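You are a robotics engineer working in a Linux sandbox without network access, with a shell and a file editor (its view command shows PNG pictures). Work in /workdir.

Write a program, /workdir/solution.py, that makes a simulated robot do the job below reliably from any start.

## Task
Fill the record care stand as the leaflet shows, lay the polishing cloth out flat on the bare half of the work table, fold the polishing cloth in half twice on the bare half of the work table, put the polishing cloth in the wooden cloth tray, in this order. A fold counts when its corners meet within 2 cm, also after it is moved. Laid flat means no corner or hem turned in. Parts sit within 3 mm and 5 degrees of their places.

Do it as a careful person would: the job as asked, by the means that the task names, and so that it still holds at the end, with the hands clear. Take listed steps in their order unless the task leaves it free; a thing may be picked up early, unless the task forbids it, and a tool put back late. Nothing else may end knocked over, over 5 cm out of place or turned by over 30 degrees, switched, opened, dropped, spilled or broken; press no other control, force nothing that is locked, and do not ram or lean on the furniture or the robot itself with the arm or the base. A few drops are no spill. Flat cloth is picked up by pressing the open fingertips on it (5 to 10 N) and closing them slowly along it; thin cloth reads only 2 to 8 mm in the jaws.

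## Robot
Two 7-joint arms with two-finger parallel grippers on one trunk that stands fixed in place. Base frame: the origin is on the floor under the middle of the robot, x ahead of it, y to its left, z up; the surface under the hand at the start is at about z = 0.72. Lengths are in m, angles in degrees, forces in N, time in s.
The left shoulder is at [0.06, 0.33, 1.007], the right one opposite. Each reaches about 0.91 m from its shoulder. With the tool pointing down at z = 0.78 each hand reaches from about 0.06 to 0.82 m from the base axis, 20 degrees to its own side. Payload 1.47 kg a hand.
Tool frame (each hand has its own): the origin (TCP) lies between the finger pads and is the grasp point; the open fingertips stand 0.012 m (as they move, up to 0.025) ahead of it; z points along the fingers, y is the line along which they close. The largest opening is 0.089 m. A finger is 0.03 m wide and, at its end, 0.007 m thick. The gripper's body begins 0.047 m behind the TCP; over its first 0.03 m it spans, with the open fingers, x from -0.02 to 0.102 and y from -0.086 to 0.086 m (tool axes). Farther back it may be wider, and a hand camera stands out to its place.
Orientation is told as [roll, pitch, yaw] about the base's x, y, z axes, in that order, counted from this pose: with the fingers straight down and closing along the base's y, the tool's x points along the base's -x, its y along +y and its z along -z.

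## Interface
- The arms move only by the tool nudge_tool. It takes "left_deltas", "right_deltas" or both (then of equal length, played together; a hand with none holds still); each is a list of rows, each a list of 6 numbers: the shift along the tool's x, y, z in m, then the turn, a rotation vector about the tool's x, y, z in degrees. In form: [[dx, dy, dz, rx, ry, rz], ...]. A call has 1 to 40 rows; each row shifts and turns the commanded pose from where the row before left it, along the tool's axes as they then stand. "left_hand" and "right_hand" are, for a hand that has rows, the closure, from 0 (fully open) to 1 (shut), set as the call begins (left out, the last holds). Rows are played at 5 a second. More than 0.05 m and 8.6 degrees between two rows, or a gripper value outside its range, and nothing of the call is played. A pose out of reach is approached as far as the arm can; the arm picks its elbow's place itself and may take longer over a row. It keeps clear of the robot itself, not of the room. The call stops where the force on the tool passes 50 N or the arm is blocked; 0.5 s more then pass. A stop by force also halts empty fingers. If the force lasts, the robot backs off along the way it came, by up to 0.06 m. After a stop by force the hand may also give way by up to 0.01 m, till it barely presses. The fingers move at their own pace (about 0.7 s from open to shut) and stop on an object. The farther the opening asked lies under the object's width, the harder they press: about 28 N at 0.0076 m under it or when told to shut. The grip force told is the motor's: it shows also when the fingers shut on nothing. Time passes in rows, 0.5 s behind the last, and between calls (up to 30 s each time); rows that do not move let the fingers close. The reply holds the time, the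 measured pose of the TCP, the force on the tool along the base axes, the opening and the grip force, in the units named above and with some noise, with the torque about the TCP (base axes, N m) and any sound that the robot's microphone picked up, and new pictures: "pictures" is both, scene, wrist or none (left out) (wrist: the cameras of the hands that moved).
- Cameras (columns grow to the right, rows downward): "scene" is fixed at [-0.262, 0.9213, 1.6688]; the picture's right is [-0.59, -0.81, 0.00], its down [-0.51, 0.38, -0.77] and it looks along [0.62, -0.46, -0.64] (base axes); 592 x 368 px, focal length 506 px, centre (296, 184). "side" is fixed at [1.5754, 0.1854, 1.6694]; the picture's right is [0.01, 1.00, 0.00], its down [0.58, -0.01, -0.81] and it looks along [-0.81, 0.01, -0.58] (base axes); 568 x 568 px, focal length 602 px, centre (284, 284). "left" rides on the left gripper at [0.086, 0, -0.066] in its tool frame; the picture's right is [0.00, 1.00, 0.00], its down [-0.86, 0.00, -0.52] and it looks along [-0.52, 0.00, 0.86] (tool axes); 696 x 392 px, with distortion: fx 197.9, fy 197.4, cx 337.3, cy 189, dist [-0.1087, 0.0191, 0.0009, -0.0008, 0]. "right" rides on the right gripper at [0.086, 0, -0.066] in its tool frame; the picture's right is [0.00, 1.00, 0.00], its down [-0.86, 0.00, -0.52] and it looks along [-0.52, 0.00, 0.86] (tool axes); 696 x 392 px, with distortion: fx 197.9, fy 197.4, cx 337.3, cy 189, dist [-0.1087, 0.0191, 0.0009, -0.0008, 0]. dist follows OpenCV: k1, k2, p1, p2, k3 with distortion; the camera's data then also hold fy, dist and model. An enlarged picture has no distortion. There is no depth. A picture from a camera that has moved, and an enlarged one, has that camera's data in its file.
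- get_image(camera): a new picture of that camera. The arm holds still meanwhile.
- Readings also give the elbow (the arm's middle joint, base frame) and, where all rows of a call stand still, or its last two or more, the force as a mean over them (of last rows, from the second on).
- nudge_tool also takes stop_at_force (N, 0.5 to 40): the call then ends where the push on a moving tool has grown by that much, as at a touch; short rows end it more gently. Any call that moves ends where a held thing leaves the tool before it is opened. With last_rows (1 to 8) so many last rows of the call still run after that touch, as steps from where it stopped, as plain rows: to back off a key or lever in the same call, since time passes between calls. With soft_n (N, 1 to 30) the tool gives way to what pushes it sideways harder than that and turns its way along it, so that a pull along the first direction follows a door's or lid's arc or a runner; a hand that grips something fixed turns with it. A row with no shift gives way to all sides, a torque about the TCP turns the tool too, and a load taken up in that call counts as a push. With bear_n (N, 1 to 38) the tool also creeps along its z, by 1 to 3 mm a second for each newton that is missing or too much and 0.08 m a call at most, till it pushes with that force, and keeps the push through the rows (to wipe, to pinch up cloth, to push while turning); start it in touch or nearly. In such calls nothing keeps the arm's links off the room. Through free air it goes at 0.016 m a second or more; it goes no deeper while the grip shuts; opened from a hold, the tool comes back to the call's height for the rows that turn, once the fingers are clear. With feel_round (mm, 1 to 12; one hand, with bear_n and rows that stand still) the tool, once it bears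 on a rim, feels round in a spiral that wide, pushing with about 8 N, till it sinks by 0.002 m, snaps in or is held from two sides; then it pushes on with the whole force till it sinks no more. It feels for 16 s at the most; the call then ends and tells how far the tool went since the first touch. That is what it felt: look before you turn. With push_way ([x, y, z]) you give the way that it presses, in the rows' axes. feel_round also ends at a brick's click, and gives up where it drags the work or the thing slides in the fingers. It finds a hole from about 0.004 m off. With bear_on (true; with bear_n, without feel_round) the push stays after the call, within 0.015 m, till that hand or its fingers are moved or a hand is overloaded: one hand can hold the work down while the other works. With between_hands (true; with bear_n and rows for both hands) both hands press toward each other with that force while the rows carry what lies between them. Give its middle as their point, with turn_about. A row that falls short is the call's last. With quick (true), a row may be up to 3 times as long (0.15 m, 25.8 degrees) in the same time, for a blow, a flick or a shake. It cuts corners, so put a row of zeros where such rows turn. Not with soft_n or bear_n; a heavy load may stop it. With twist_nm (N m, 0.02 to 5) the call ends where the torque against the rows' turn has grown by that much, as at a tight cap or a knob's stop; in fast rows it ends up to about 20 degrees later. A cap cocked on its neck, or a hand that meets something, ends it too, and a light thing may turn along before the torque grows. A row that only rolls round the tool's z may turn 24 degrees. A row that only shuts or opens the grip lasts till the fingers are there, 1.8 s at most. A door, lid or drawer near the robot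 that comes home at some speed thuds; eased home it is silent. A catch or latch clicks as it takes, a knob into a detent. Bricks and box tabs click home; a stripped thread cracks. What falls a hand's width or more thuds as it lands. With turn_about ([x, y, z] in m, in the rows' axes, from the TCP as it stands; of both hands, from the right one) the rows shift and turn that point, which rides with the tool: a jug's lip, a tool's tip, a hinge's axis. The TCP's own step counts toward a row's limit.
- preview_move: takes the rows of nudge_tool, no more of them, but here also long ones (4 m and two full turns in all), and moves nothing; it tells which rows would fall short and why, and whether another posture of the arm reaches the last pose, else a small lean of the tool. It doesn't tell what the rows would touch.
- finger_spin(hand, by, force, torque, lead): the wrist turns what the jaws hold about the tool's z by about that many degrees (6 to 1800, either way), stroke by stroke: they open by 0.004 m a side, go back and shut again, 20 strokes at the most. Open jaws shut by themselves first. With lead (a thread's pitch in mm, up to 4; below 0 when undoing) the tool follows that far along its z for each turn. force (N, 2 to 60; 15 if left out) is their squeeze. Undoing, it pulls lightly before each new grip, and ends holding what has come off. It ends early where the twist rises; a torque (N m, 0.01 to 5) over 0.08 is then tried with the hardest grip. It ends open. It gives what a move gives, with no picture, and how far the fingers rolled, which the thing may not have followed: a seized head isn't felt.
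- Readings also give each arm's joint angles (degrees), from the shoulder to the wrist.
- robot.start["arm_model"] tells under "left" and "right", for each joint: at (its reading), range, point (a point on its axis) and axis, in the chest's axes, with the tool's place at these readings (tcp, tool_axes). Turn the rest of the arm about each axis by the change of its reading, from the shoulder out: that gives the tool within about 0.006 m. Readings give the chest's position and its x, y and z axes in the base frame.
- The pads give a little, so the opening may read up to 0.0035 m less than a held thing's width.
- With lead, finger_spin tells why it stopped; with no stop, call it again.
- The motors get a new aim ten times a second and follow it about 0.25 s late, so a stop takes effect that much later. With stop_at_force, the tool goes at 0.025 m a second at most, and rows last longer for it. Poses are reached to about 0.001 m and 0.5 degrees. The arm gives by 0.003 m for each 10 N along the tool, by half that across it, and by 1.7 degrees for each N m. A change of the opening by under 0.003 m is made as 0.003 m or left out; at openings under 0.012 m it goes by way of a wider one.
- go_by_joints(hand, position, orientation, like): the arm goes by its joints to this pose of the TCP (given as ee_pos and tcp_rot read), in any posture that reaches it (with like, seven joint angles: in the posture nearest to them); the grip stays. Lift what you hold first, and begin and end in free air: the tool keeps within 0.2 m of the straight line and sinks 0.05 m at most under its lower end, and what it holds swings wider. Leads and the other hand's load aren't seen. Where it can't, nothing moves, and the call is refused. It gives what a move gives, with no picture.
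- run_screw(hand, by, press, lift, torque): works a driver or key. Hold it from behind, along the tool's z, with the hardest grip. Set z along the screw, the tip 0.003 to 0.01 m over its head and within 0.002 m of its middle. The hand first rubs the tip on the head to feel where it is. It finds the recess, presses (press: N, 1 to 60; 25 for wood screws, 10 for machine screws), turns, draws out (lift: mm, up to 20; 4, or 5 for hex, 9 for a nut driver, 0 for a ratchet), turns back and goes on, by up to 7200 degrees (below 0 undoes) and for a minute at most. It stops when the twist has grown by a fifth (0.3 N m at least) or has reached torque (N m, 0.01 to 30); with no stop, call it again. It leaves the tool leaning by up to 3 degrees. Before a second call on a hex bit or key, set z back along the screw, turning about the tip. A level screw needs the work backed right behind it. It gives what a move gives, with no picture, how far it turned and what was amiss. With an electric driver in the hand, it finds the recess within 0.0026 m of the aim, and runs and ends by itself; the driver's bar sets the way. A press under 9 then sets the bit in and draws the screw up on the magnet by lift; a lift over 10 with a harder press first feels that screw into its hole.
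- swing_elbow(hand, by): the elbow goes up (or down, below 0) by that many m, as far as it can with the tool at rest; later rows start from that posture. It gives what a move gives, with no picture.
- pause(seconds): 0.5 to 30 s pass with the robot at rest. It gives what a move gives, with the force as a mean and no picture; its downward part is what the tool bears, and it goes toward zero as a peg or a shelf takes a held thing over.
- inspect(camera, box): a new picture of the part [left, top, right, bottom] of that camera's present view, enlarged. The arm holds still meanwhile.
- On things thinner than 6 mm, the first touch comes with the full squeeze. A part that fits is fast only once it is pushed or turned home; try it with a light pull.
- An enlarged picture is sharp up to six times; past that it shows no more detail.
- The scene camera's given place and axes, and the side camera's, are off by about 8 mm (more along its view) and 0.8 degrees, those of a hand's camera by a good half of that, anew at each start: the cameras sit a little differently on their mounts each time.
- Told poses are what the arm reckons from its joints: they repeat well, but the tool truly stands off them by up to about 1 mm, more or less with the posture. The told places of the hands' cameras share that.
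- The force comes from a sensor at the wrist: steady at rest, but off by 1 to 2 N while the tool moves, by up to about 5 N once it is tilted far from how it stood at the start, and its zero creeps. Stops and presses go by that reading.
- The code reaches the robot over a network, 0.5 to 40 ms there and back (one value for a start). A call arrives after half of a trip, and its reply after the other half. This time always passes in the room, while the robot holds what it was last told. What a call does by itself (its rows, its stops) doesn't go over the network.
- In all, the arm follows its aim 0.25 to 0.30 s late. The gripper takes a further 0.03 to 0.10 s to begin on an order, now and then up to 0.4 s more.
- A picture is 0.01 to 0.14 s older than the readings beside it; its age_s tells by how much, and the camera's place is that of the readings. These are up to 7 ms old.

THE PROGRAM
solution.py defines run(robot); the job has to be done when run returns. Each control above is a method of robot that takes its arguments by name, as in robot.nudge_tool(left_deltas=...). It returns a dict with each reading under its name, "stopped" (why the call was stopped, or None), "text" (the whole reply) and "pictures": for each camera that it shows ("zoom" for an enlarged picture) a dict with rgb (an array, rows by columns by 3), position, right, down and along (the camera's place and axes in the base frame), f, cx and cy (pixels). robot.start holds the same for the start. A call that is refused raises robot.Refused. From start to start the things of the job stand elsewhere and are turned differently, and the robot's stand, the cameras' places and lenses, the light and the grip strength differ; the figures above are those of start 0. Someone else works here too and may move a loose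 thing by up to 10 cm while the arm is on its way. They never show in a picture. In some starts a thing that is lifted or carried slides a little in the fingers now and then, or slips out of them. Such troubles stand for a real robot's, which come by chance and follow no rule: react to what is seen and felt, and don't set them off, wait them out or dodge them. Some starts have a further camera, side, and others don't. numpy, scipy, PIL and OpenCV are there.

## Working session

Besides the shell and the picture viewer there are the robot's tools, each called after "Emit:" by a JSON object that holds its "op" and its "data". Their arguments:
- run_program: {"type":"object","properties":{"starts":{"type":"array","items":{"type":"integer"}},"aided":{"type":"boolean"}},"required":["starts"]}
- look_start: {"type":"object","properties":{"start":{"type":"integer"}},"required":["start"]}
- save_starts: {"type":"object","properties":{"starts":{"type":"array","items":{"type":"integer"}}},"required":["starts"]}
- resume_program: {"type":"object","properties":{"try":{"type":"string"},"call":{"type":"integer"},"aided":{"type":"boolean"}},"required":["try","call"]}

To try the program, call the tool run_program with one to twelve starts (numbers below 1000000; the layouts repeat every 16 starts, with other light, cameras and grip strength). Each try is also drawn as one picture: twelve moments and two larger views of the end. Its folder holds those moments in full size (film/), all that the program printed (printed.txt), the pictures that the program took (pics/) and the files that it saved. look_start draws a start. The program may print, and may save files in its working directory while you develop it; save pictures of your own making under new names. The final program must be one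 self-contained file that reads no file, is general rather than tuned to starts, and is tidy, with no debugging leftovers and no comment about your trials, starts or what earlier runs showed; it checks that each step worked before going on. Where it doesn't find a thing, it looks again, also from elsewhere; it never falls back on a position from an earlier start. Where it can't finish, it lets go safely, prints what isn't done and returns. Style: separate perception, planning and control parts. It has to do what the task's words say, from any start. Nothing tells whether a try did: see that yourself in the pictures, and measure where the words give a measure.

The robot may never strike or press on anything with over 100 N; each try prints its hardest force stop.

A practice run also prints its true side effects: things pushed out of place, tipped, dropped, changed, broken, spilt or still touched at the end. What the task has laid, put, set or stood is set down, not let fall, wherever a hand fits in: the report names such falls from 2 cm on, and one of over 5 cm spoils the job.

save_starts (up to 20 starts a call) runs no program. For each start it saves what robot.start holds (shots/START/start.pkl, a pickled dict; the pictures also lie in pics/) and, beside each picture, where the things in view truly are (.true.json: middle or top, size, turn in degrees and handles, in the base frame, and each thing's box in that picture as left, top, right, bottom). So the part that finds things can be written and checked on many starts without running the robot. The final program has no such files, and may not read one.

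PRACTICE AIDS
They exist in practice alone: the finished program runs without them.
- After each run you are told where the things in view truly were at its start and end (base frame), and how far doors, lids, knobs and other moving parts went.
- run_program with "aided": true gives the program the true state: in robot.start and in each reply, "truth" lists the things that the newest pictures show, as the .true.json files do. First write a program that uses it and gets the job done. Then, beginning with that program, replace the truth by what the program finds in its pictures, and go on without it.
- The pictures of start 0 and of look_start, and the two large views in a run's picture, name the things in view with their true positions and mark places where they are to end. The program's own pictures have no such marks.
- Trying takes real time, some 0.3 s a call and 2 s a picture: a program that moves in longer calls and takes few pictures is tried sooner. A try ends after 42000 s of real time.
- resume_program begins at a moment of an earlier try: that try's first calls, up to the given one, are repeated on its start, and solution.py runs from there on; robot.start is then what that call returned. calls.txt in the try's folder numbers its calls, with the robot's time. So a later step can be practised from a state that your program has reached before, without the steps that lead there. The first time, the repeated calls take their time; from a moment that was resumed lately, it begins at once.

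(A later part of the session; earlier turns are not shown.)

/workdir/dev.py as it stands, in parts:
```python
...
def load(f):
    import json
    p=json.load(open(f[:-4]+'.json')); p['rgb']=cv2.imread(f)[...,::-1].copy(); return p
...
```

View /workdir/v/a.png

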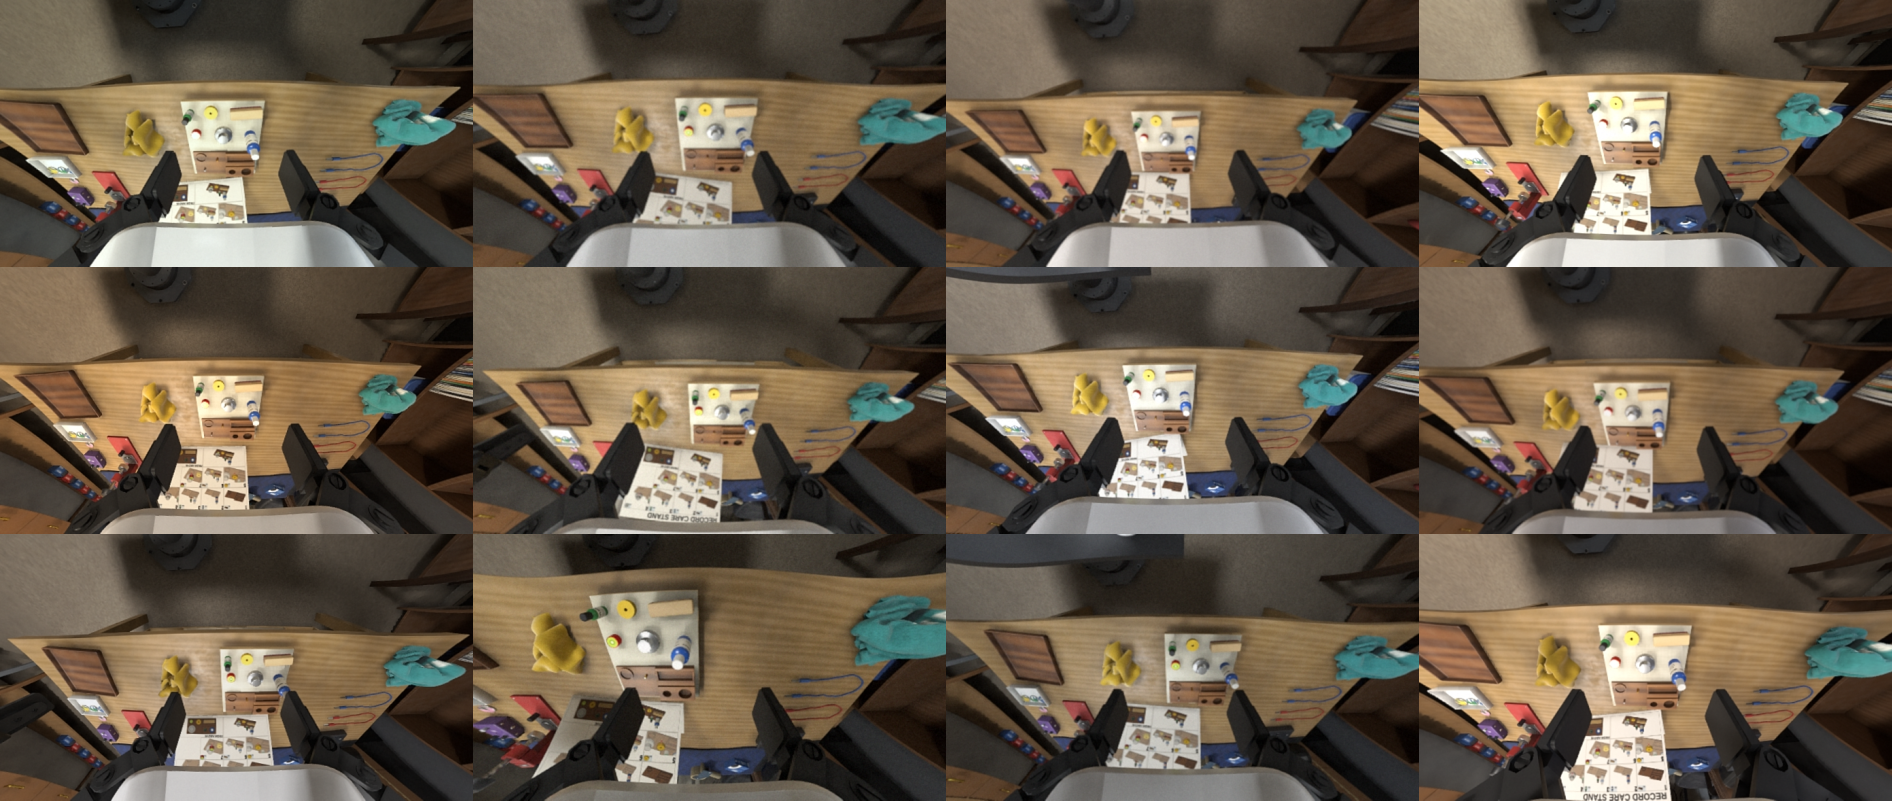

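```bash
cd /workdir && ls && cat dev.py && cat solution.py && cat last.py mont.py ortho.py
```

```text
__pycache__
cal_test.py
col.py
dev.py
last.py
mont.py
ortho.py
pics
runs
shots
solution.py
start0
summ.py
v
import numpy as np, cv2, time, pickle
from scipy.spatial.transform import Rotation as Rot
R0=np.diag([-1.,1,-1])
def rot(rpy): return Rot.from_euler('xyz',rpy,degrees=True).as_matrix()@R0
def rpy(R): return Rot.from_matrix(R@R0).as_euler('xyz',degrees=True)
np.set_printoptions(precision=4,suppress=True,linewidth=160)
class Rig:
    def __init__(s,robot):
        s.robot=robot; s.st=dict(robot.start); s.t0=time.time()
    def upd(s,r):
        s.st.update({k:v for k,v in r.items() if k!='pictures'}); s.last=r
        if r.get('stopped'): print('  STOP',r['stopped'])
        return r
    def pos(s,h): return np.array(s.st[h+'_ee_pos'])
    def R(s,h): return rot(s.st[h+'_tcp_rot'])
    def gap(s,h): return s.st[h+'_finger_gap']
    def F(s,h): return np.array(s.st[h+'_wrist_force'])
    def show(s,tag=''):
        print(tag,'t=%.1f real=%.0f'%(s.st['time'],time.time()-s.t0),*[f"{h[0]}:{s.pos(h)} {s.st[h+'_tcp_rot']} gap {s.gap(h)} g {s.st[h+'_grip_force']} F{s.F(h)}" for h in('left','right')])
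    def rows(s,paths,step=0.04,turn=8):
        # paths: {hand:[(p,R),...]} same number of waypoints
        cur={h:(s.pos(h),s.R(h)) for h in paths}; out={h:[] for h in paths}
        n=len(next(iter(paths.values())))
        for k in range(n):
            m=1; tg={}
            for h in paths:
                p,R=paths[h][k][:2]; p=np.array(p,float); R=cur[h][1] if R is None else R
                rv=Rot.from_matrix(cur[h][1].T@R).as_rotvec(degrees=True); tg[h]=(p,R,rv)
                m=max(m,int(np.ceil(np.linalg.norm(p-cur[h][0])/step)),int(np.ceil(np.linalg.norm(rv)/turn)))
            for h in paths:
                p,R,rv=tg[h]; Rc=cur[h][1]; d=(p-cur[h][0])/m
                for i in range(m):
                    out[h].append([*(Rc.T@d),*(rv/m)]); Rc=Rc@Rot.from_rotvec(rv/m,degrees=True).as_matrix()
                cur[h]=(p,R)
        return {h:[[float(x) for x in r] for r in v] for h,v in out.items()}
    def move(s,paths,step=0.04,turn=8,grip=None,**kw):
        rows=s.rows(paths,step,turn); n=len(next(iter(rows.values())))
        for i in range(0,n,40):
            a={h+'_deltas':v[i:i+40] for h,v in rows.items()}
            if grip and i==0: a.update({h+'_hand':g for h,g in grip.items()})
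            r=s.upd(s.robot.nudge_tool(**a,**kw))
            if r['stopped']: break
        return r
    def go(s,h,p,R=None,grip=None,**kw):
        return s.move({h:[(p,R)]},grip=None if grip is None else {h:grip},**kw)
    def grip(s,h,c,n=1,**kw):
        hs=[h] if isinstance(h,str) else h
        a={}
        for h in hs: a[h+'_deltas']=[[0]*6]*n; a[h+'_hand']=c
        return s.upd(s.robot.nudge_tool(**a,**kw))
    def pic(s,c):
        r=s.upd(s.robot.get_image(camera=c)); return r['pictures'][c]
    def zoom(s,c,box):
        r=s.upd(s.robot.inspect(camera=c,box=[int(b) for b in box])); return r['pictures']['zoom']
    def truth(s,name):
        t=s.st['truth']; t=t['things'] if isinstance(t,dict) else t
        for x in t:
            if x['name']==name: return x
def clos(gap): return float(np.clip(1-gap/0.089,0,1))
SH={'left':np.array([0.06,0.33,1.007]),'right':np.array([0.06,-0.33,1.007])}
def reach(h,p,R):
    z=R[:,2]; v=np.array(p)-0.247*z-SH[h]; a=v@z; r=np.linalg.norm(v-a*z)
    return np.hypot(a,r-0.076)
def leaned(h,p,R,lim=0.635):
    d=np.array(p)-SH[h]; d[2]=0; d/=np.linalg.norm(d); ax=np.cross([0,0,-1.],d)
    for a in range(0,75):
        Q=Rot.from_rotvec(ax*a,degrees=True).as_matrix()@R
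        if reach(h,p,Q)<lim: break
    return Q
def overhead(g,h,c,height=0.30,yaw=0):
    R=rot([0,15,yaw]); cam=np.array([c[0],c[1],0.72+height])
    for back in np.arange(0,0.3,0.01):
        pitch=31-np.degrees(np.arctan2(back+0.04,height)); R=rot([0,min(pitch,15),yaw])
        p=cam-Rot.from_euler('z',yaw,degrees=True).apply([back,0,0])-R@np.array([0.086,0,-0.066])
        if reach(h,p,R)<0.635: break
    g.go(h,p,R)
def corners(g):
    c=g.truth('polishing cloth'); k=np.array(c['own_corners'])
    print('  corners',k.tolist(),'open',c['lies_open'],'top',c['top_z'],'edges',np.linalg.norm(k-np.roll(k,1,0),axis=1)); return k
def pinch(g,tg,gap=0.035,bear=7,z0=0.775):
    hs=list(tg)
    g.move({h:[([*tg[h][0][:2],max(z0,0.82)],tg[h][1]),([*tg[h][0][:2],z0],tg[h][1])] for h in hs},grip={h:clos(gap) for h in hs})
    g.move({h:[([*tg[h][0][:2],0.748],tg[h][1])] for h in hs},step=0.015)
    g.grip(hs,clos(gap),n=2,bear_n=bear); g.show('bear')
    g.grip(hs,1.0,n=2,bear_n=bear); g.show('shut')
def proj(pic,P):
    P=np.atleast_2d(P)-np.array(pic['position']); x=P@np.array(pic['right']);y=P@np.array(pic['down']);z=P@np.array(pic['along'])
    x=x/z;y=y/z
    if 'dist' in pic:
        k1,k2,p1,p2,k3=pic['dist']; r=x*x+y*y; s=1+k1*r+k2*r*r+k3*r**3
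        x,y=x*s+2*p1*x*y+p2*(r+2*x*x),y*s+p1*(r+2*y*y)+2*p2*x*y
    return np.c_[pic['f']*x+pic['cx'],pic.get('fy',pic['f'])*y+pic['cy']]
def load(f):
    import json
    p=json.load(open(f[:-4]+'.json')); p['rgb']=cv2.imread(f)[...,::-1].copy(); return p
def mark(pic,P,name):
    im=pic['rgb'][...,::-1].copy()
    for i,u in enumerate(proj(pic,P)):
        u=tuple(int(round(float(np.clip(a,-9999,9999)))) for a in u); cv2.circle(im,u,4,(0,0,255),1); cv2.putText(im,str(i),(u[0]+4,u[1]-4),0,0.5,(255,0,0),1)
    cv2.imwrite(name,im); return im
def unproj(pic,uv,z):
    uv=np.atleast_2d(np.array(uv,float)); x=np.c_[(uv[:,0]-pic['cx'])/pic['f'],(uv[:,1]-pic['cy'])/pic.get('fy',pic['f'])]
    if 'dist' in pic: x=cv2.undistortPoints(x[:,None],np.eye(3),np.array(pic['dist']))[:,0]
    d=x[:,:1]*np.array(pic['right'])+x[:,1:]*np.array(pic['down'])+np.array(pic['along']); c=np.array(pic['position'])
    return c+d*((z-c[2])/d[:,2])[:,None]
def both(g,pts,half,Rl=None,Rr=None,**kw):
    Rl=rot([0,0,0]) if Rl is None else Rl; Rr=rot([0,0,0]) if Rr is None else Rr
    o=np.array([0,half,0])
    return g.move({'left':[(np.array(p)+o,leaned('left',np.array(p)+o,Rl)) for p in pts],'right':[(np.array(p)-o,leaned('right',np.array(p)-o,Rr)) for p in pts]},**kw)
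import sys; sys.path.insert(0,'/workdir')
from dev import *
def look(g,h,target,dist,yaw,tilt,span):
    # camera axis tilted 'tilt' degrees forward of straight down
    R=rot([0,31.2-tilt,yaw]); al=R@np.array([-0.518,0,0.855]); cam=np.array(target)-al*dist
    p=cam-R@np.array([0.086,0,-0.066]); print('reach %.3f'%reach(h,p,R),end=' ')
    g.go(h,p,R); print(g.pos(h)-p,g.st[h+'_joint angles'])
    c=g.robot.start['pictures'][h]; w=c['f']*span/dist/2
    z=g.zoom(h,[c['cx']-w,c['cy']-w*0.56,c['cx']+w,c['cy']+w*0.56]); return z
def run(robot):
    g=Rig(robot); b=np.array(g.truth('cream care board')['centre']); b[2]=0.75; S=b+[0.085,0,0]
    D=[]
    def rec(z): D.append((z,g.pos('left'),g.R('left')))
    g.go('right',[0.40,-0.25,1.05],rot([0,0,-30]))
    print(g.st['left_joint angles'])
    r=g.upd(robot.go_by_joints(hand='left',position=[0.40,0.33,1.05],orientation=[0,0,45],like=[0,0,0,90,0,90,-135])); print(r['text'][-330:]); g.show(); print(g.st['left_joint angles'])
    for yaw,tilt,dist in [(35,25,0.34),(60,40,0.32),(100,25,0.32),(140,35,0.32),(90,10,0.28),(40,45,0.30)]:
        rec(look(g,'left',b,dist,yaw,tilt,0.46))
    for off,yaw,tilt in [([0,0.055,0.015],45,30),([0,-0.055,0],45,30),([0,-0.055,0],90,20),([0,0.055,0.015],90,30),([-0.125,0.0,0],60,40),([-0.2,-0.06,0],60,45),([-0.16,0.08,0.02],60,45)]:
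        rec(look(g,'left',S+off,0.25,yaw,tilt,0.22))
    pickle.dump((D,g.st['truth'],S),open('data.pkl','wb'))
    g.go('left',[0.5,0.2,0.95],rot([0,0,0]))
    for gap,yaw in [(0.089,0),(0.03,0),(0.03,90)]:
        g.go('left',[0.5,0.2,0.95],rot([0,0,yaw]),grip=clos(gap)); g.grip('left',clos(gap))
        u=proj(robot.start['pictures']['side'],[0.5,0.2,1.01])[0]
        g.zoom('side',[u[0]-70,max(0,u[1]-70),u[0]+70,u[1]+70])
    g.show()
import sys,glob,cv2,numpy as np,os
# usage: last.py [run] [height] [filter...]  -> v/a.png, packed rows of the run's own pictures
a=sys.argv[1:]
run=sorted(glob.glob('runs/*'))[-1] if not a or a[0]=='-' else glob.glob('runs/'+a[0]+'*')[0]
H=int(a[1]) if len(a)>1 else 330
fs=sorted(glob.glob(run+'/pics/*.png'))
first=os.path.basename(fs[0])[:3]
fs=[f for f in fs if os.path.basename(f)[:3]!=first]+sorted(f for f in glob.glob(run+'/*.png') if 'film' not in f)
if len(a)>2: fs=[f for f in fs if any(k in os.path.basename(f) for k in a[2:])]
rows=[[]];w=0;W=1800
for f in fs:
    i=cv2.imread(f); i=cv2.resize(i,(int(i.shape[1]*H/i.shape[0]),H),interpolation=cv2.INTER_AREA)
    cv2.putText(i,os.path.basename(f)[:-4],(3,14),0,0.5,(255,255,255),1)
    if w+i.shape[1]>W: rows.append([]);w=0
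    rows[-1].append(i);w+=i.shape[1]
rows=[np.hstack(r) for r in rows];W=max(r.shape[1] for r in rows)
cv2.imwrite('v/a.png',np.vstack([np.pad(r,((0,0),(0,W-r.shape[1]),(0,0))) for r in rows]));print(run,len(fs))
import sys,cv2,numpy as np
def mont(files,out,cols,scale=1.0):
    ims=[cv2.imread(f) if isinstance(f,str) else f for f in files]
    ims=[cv2.resize(i,None,fx=scale,fy=scale,interpolation=cv2.INTER_AREA if scale<1 else cv2.INTER_CUBIC) for i in ims]
    h=max(i.shape[0] for i in ims);w=max(i.shape[1] for i in ims)
    rows=(len(ims)+cols-1)//cols
    M=np.zeros((rows*h,cols*w,3),np.uint8)
    for k,i in enumerate(ims):
        M[k//cols*h:k//cols*h+i.shape[0],k%cols*w:k%cols*w+i.shape[1]]=i
    cv2.imwrite(out,M)
if __name__=='__main__':
    mont(sys.argv[4:],sys.argv[1],int(sys.argv[2]),float(sys.argv[3]))
from dev import *
def fixed(pic,q):
    A=np.c_[pic['right'],pic['down'],pic['along']]; p=dict(pic); p['position']=pic['position']+A@q[:3]; B=A@Rot.from_rotvec(q[3:6]).as_matrix()
    p['right'],p['down'],p['along']=B.T; return p
def ortho(pic,c,z,hx,hy,res):
    X,Y=np.meshgrid(np.arange(hx,-hx,-res),np.arange(hy,-hy,-res),indexing='ij')
    uv=proj(pic,np.c_[X.ravel()+c[0],Y.ravel()+c[1],np.full(X.size,z)]).astype(np.float32).reshape(*X.shape,2)
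    return cv2.remap(pic['rgb'][...,::-1],uv[...,0],uv[...,1],cv2.INTER_CUBIC)
if __name__=='__main__':
    s=5;D,T,S=pickle.load(open(f'runs/011_start{s}/data.pkl','rb')); q=np.load(f'runs/011_start{s}/q.npy'); out=[]
    for i,z in ((9,0.772),(8,0.756)):
        im=ortho(fixed(D[i][0],q),S,z,0.07,0.12,0.00025); im=cv2.convertScaleAbs(im,alpha=220/np.percentile(im,99))
        for x in range(-6,7): 
            cv2.line(im,(0,280-x*40),(12,280-x*40),(0,255,0),1); cv2.putText(im,str(x*10),(14,284-x*40),0,0.35,(0,255,0))
            for y in range(-11,12): cv2.circle(im,(480-y*40,280-x*40),1,(0,255,0),-1)
        for y in range(-11,12): cv2.putText(im,str(y*10),(470-y*40,12),0,0.35,(0,255,0))
        out.append(im)
    cv2.imwrite('v/a.png',np.hstack(out))
```

```bash
cd /workdir && ls runs runs/011_start0 runs/011_start0/pics shots/0 shots/0/pics && cat shots/0/pics/*scene*.true.json | head -c 5000
```

```text
runs:
002_start12
003_start9
004_start9
005_start9
006_start9
007_start9
008_start9
009_start9
010_start9
011_start0
011_start10
011_start3
011_start5

runs/011_start0:
calls.txt
data.pkl
film
film.png
pics
printed.txt
q.npy
solution.py

runs/011_start0/pics:
000_left.json
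000_left.png
000_right.json
000_right.png
000_scene.json
000_scene.png
000_side.json
000_side.png
005_zoom.json
005_zoom.png
007_zoom.json
007_zoom.png
010_zoom.json
010_zoom.png
012_zoom.json
012_zoom.png
014_zoom.json
014_zoom.png
017_zoom.json
017_zoom.png
019_zoom.json
019_zoom.png
021_zoom.json
021_zoom.png
023_zoom.json
023_zoom.png
026_zoom.json
026_zoom.png
028_zoom.json
028_zoom.png
030_zoom.json
030_zoom.png
032_zoom.json
032_zoom.png
037_zoom.json
037_zoom.png
040_zoom.json
040_zoom.png
044_zoom.json
044_zoom.png

shots/0:
pics
start.pkl

shots/0/pics:
000_left.json
000_left.png
000_left.true.json
000_right.json
000_right.png
000_right.true.json
000_scene.json
000_scene.png
000_scene.true.json
000_side.json
000_side.png
000_side.true.json
{"time_s": 0.0, "things": [{"name": "record wash bottle", "centre": [0.53, 0.615, 0.8], "size": [0.036, 0.036, 0.105], "yaw": -90.0, "tilt": 0, "foot_top_z": [0.748, 0.853], "box": [195, 233, 214, 271]}, {"name": "stylus fluid vial", "centre": [0.45, 0.435, 0.78], "size": [0.023, 0.023, 0.064], "yaw": -90.0, "tilt": 0, "foot_top_z": [0.748, 0.812], "box": [280, 233, 290, 256]}, {"name": "record weight", "centre": [0.525, 0.53, 0.766], "size": [0.056, 0.056, 0.036], "yaw": -90.0, "tilt": 0, "foot_top_z": [0.748, 0.784], "box": [226, 238, 248, 260]}, {"name": "single adaptor", "centre": [0.448, 0.496, 0.754], "size": [0.038, 0.038, 0.013], "yaw": -90.0, "tilt": 0, "foot_top_z": [0.748, 0.761], "box": [257, 255, 273, 270]}, {"name": "velvet record brush", "centre": [0.447, 0.596, 0.763], "size": [0.09, 0.028, 0.03], "yaw": -86.0, "tilt": 0, "foot_top_z": [0.748, 0.778], "box": [211, 264, 249, 296]}, {"name": "bubble level", "centre": [0.52, 0.445, 0.757], "size": [0.03, 0.03, 0.018], "yaw": -90.0, "tilt": 0, "foot_top_z": [0.748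, 0.766], "box": [260, 230, 272, 243]}, {"name": "polishing cloth", "centre": [0.554, 0.234, 0.742], "corners": [[0.636, 0.168, 0.725], [0.634, 0.276, 0.728], [0.478, 0.295, 0.735], [0.455, 0.217, 0.732]], "top_z": 0.793, "own_corners": [[0.574, 0.213, 0.721], [0.636, 0.168, 0.725], [0.55, 0.274, 0.721], [0.449, 0.256, 0.721]], "lies_open": 0.21, "box": [294, 177, 349, 231]}, {"name": "bare half of the work table", "top": [0.65, 0.46, 0.72], "size": [1.66, 0.54], "yaw": -90.0}, {"name": "tray", "top": [0.518, -0.177, 0.725], "size": [0.215, 0.215], "yaw": -98.0}, {"name": "wooden cloth tray", "centre": [0.518, -0.177, 0.731], "size": [0.225, 0.225, 0.022], "yaw": -98.0, "tilt": 0, "foot_top_z": [0.72, 0.742], "box": [381, 130, 475, 191]}, {"name": "cream care board", "centre": [0.565, 0.53, 0.734], "size": [0.24, 0.3, 0.028], "yaw": -90.0, "tilt": 0, "foot_top_z": [0.72, 0.748], "box": [161, 194, 302, 309]}, {"name": "record care stand", "centre": [0.65, 0.53, 0.76], "size": [0.216, 0.11, 0.024], "yaw": -90.0, "tilt": 0, "foot_top_z": [0.748, 0.772], "box": [165, 196, 258, 254]}]}
```

View /workdir/start0/pics/000_scene.png

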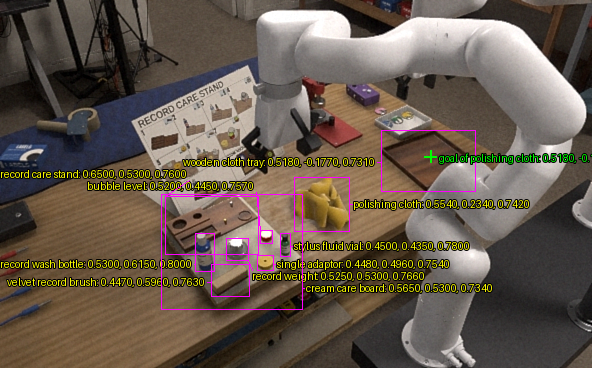

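```bash
cd /workdir && python last.py 011_start5 330
```

```text
runs/011_start5 16
```

View /workdir/v/a.png

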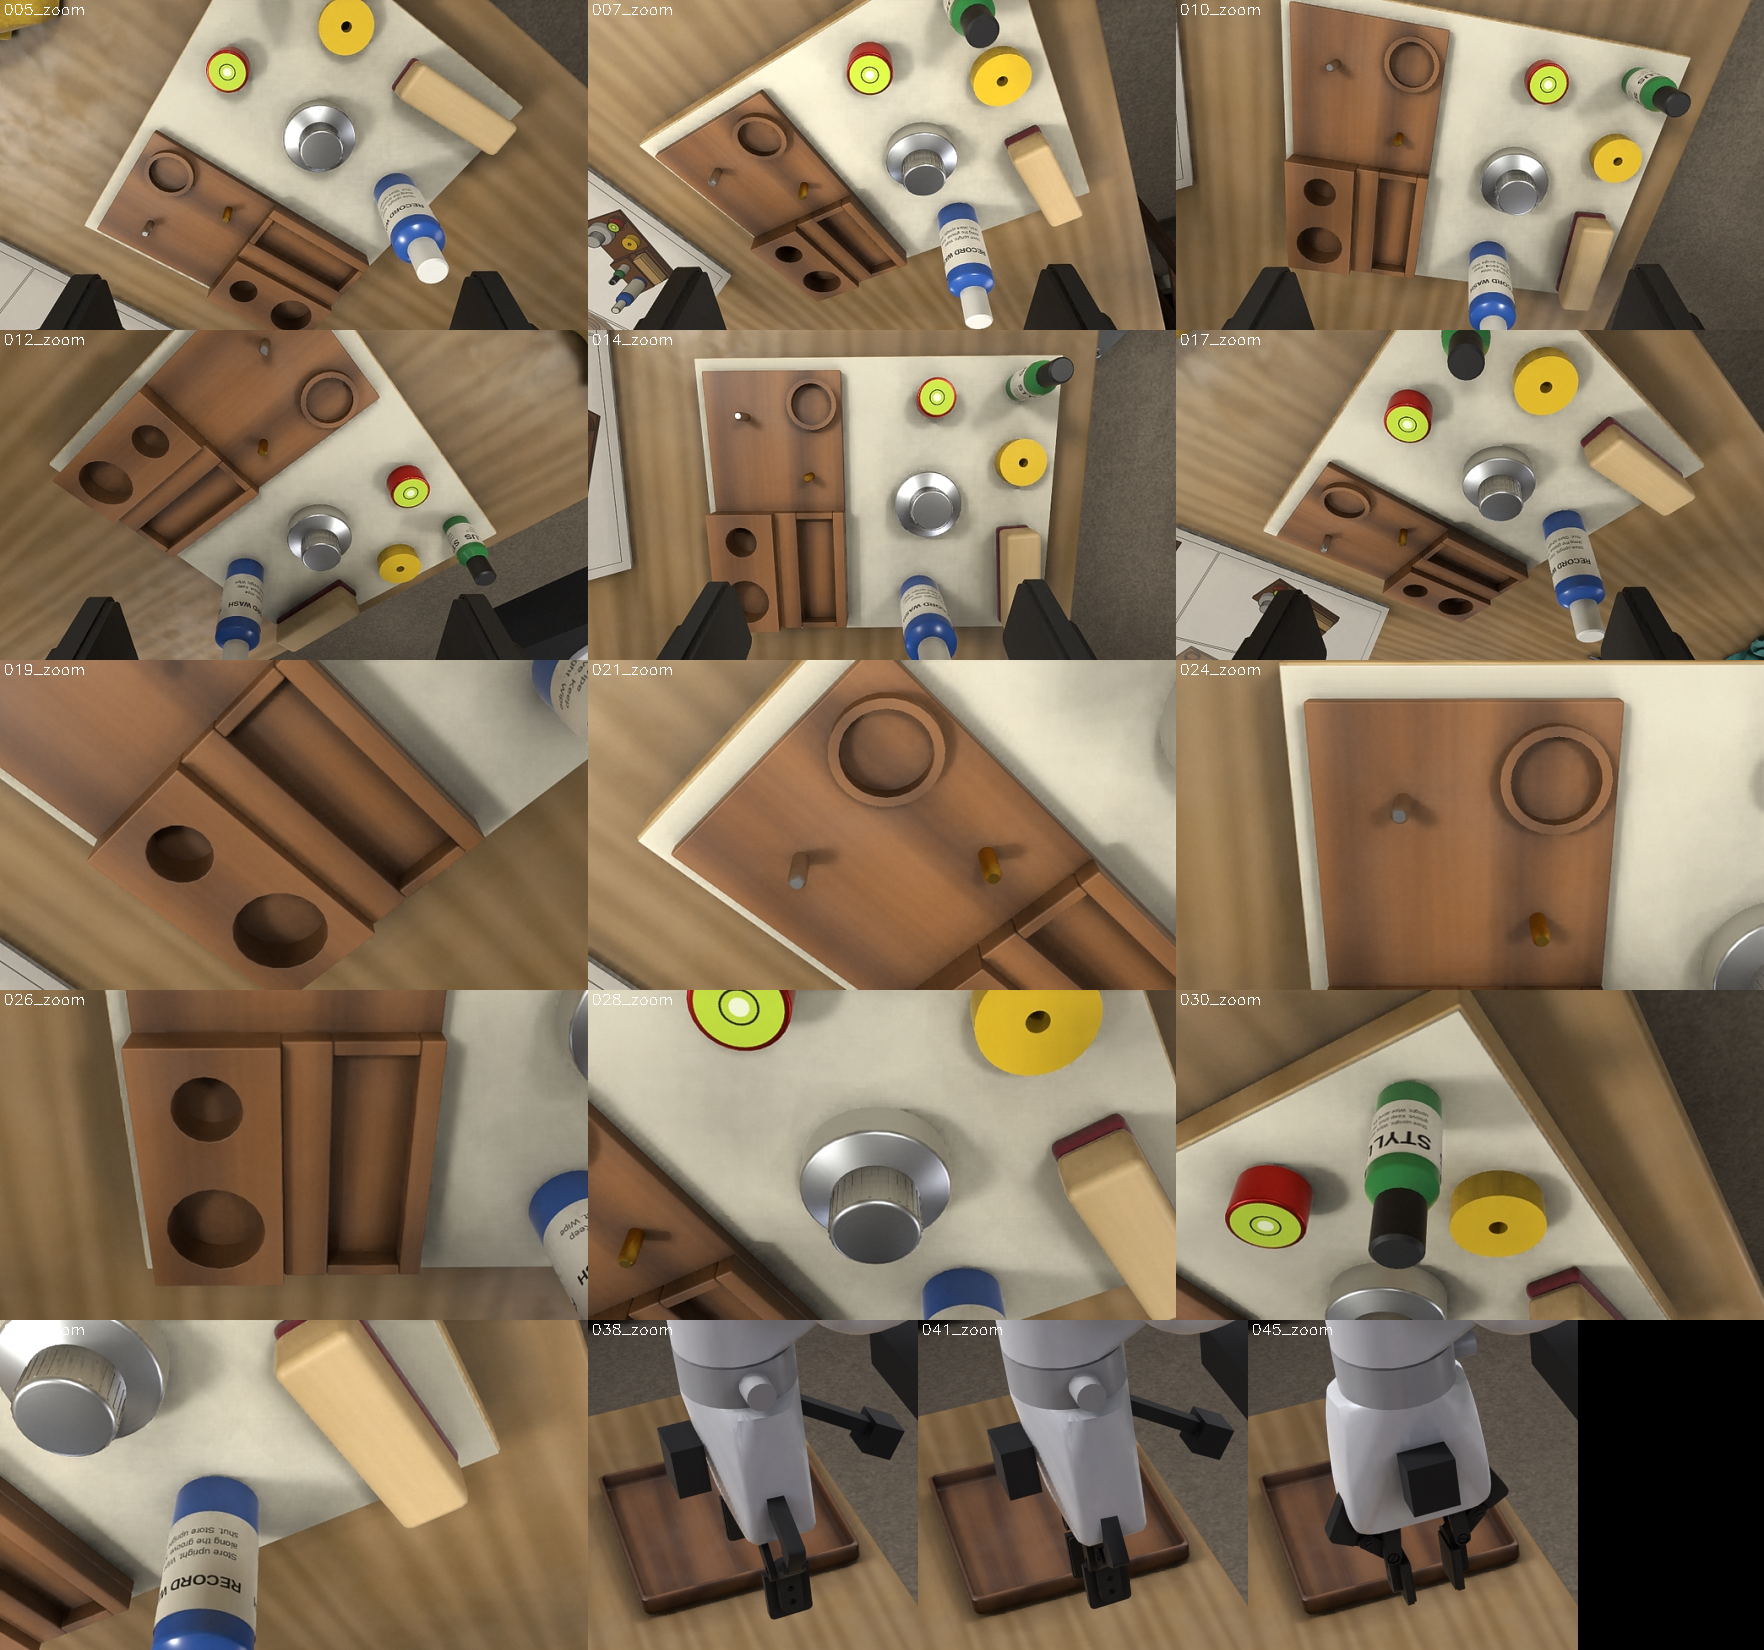

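```bash
cd /workdir && cat runs/011_start5/pics/019_zoom.json; echo; cat runs/011_start5/pics/000_left.json; echo; cat runs/011_start5/pics/038_zoom.json; echo; cat runs/011_start5/pics/000_side.json; echo; python -c "
import pickle,numpy as np
D,T,S=pickle.load(open('runs/011_start5/data.pkl','rb'))
z,p,R=D[6]; print({k:v for k,v in z.items() if k!='rgb'}); print(R.T@(np.array(z['position'])-p), R.T@np.array(z['along']))
for s in (0,3,5,10): print(np.load(f'runs/011_start{s}/q.npy').round(4))
"; python mont.py v/a.png 2 1.3 runs/011_start3/pics/0{28,30,32,17}_zoom.png; ls runs/011_start3/pics | tr '\n' ' '
```

```text
{"position": [0.5111, 0.4468, 0.9817], "right": [-0.7067, 0.7075, 0.0006], "down": [0.6149, 0.6139, 0.4949], "along": [0.3499, 0.3502, -0.8689], "f": 769.5, "cx": 348.7, "cy": 197.0, "age_s": 0.045}
{"position": [0.3534, 0.4912, 1.1565], "right": [0.0012, 1.0, -0.0005], "down": [0.8552, -0.0008, 0.5184], "along": [0.5184, -0.0011, -0.8552], "f": 197.9, "cx": 337.3, "cy": 189.0, "fy": 197.4, "dist": [-0.1087, 0.0191, 0.0009, -0.0008, 0], "model": "radial", "age_s": 0.038}
{"position": [0.657, 0.8711, 1.4982], "right": [-0.9025, 0.4307, 0.0], "down": [0.3102, 0.6499, -0.6939], "along": [-0.2989, -0.6262, -0.7201], "f": 2034.4, "cx": 653.2, "cy": 649.1, "age_s": 0.032}
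{"position": [0.657, 0.8711, 1.4982], "right": [-0.9025, 0.4307, 0.0], "down": [0.3102, 0.6499, -0.6939], "along": [-0.2989, -0.6262, -0.7201], "f": 501.4, "cx": 284.0, "cy": 284.0, "age_s": 0.037}
{'position': array([0.5111, 0.4468, 0.9817]), 'right': array([-7.067e-01,  7.075e-01,  6.000e-04]), 'down': array([0.6149, 0.6139, 0.4949]), 'along': array([ 0.3499,  0.3502, -0.8689]), 'f': 769.5, 'cx': 348.7, 'cy': 197.0, 'age_s': 0.045}
[ 8.62085574e-02 -2.62060065e-05 -6.60135891e-02] [-0.5161268  -0.00128282  0.85654465]
[ 0.0001 -0.004  -0.0062 -0.0024  0.0011  0.0046]
[-0.0047  0.0042 -0.004  -0.0016  0.0012  0.0011]
[ 0.0015 -0.0049  0.0039 -0.0026  0.0067  0.0041]
[ 0.0018  0.0017 -0.0024 -0.0032  0.0026 -0.002 ]
000_left.json 000_left.png 000_right.json 000_right.png 000_scene.json 000_scene.png 000_side.json 000_side.png 005_zoom.json 005_zoom.png 007_zoom.json 007_zoom.png 010_zoom.json 010_zoom.png 012_zoom.json 012_zoom.png 014_zoom.json 014_zoom.png 017_zoom.json 017_zoom.png 019_zoom.json 019_zoom.png 021_zoom.json 021_zoom.png 024_zoom.json 024_zoom.png 026_zoom.json 026_zoom.png 028_zoom.json 028_zoom.png 031_zoom.json 031_zoom.png 033_zoom.json 033_zoom.png 038_zoom.json 038_zoom.png 041_zoom.json 041_zoom.png 045_zoom.json 045_zoom.png [ WARN:0@0.019] global loadsave.cpp:275 findDecoder imread_('runs/011_start3/pics/030_zoom.png'): can't open/read file: check file path/integrity
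[ WARN:0@0.019] global loadsave.cpp:275 findDecoder imread_('runs/011_start3/pics/032_zoom.png'): can't open/read file: check file path/integrity
Traceback (most recent call last):
  File "/workdir/mont.py", line 12, in <module>
    mont(sys.argv[4:],sys.argv[1],int(sys.argv[2]),float(sys.argv[3]))
    ~~~~^^^^^^^^^^^^^^^^^^^^^^^^^^^^^^^^^^^^^^^^^^^^^^^^^^^^^^^^^^^^^^
  File "/workdir/mont.py", line 4, in mont
    ims=[cv2.resize(i,None,fx=scale,fy=scale,interpolation=cv2.INTER_AREA if scale<1 else cv2.INTER_CUBIC) for i in ims]
         ~~~~~~~~~~^^^^^^^^^^^^^^^^^^^^^^^^^^^^^^^^^^^^^^^^^^^^^^^^^^^^^^^^^^^^^^^^^^^^^^^^^^^^^^^^^^^^^^^
cv2.error: OpenCV(4.12.0) /io/opencv/modules/imgproc/src/resize.cpp:4208: error: (-215:Assertion failed) !ssize.empty() in function 'resize'
```

```bash
cd /workdir && python mont.py v/a.png 2 1.3 runs/011_start3/pics/0{28,31,33,17}_zoom.png runs/011_start10/pics/0{19,21}_zoom.png
```

```text
(no output)
```

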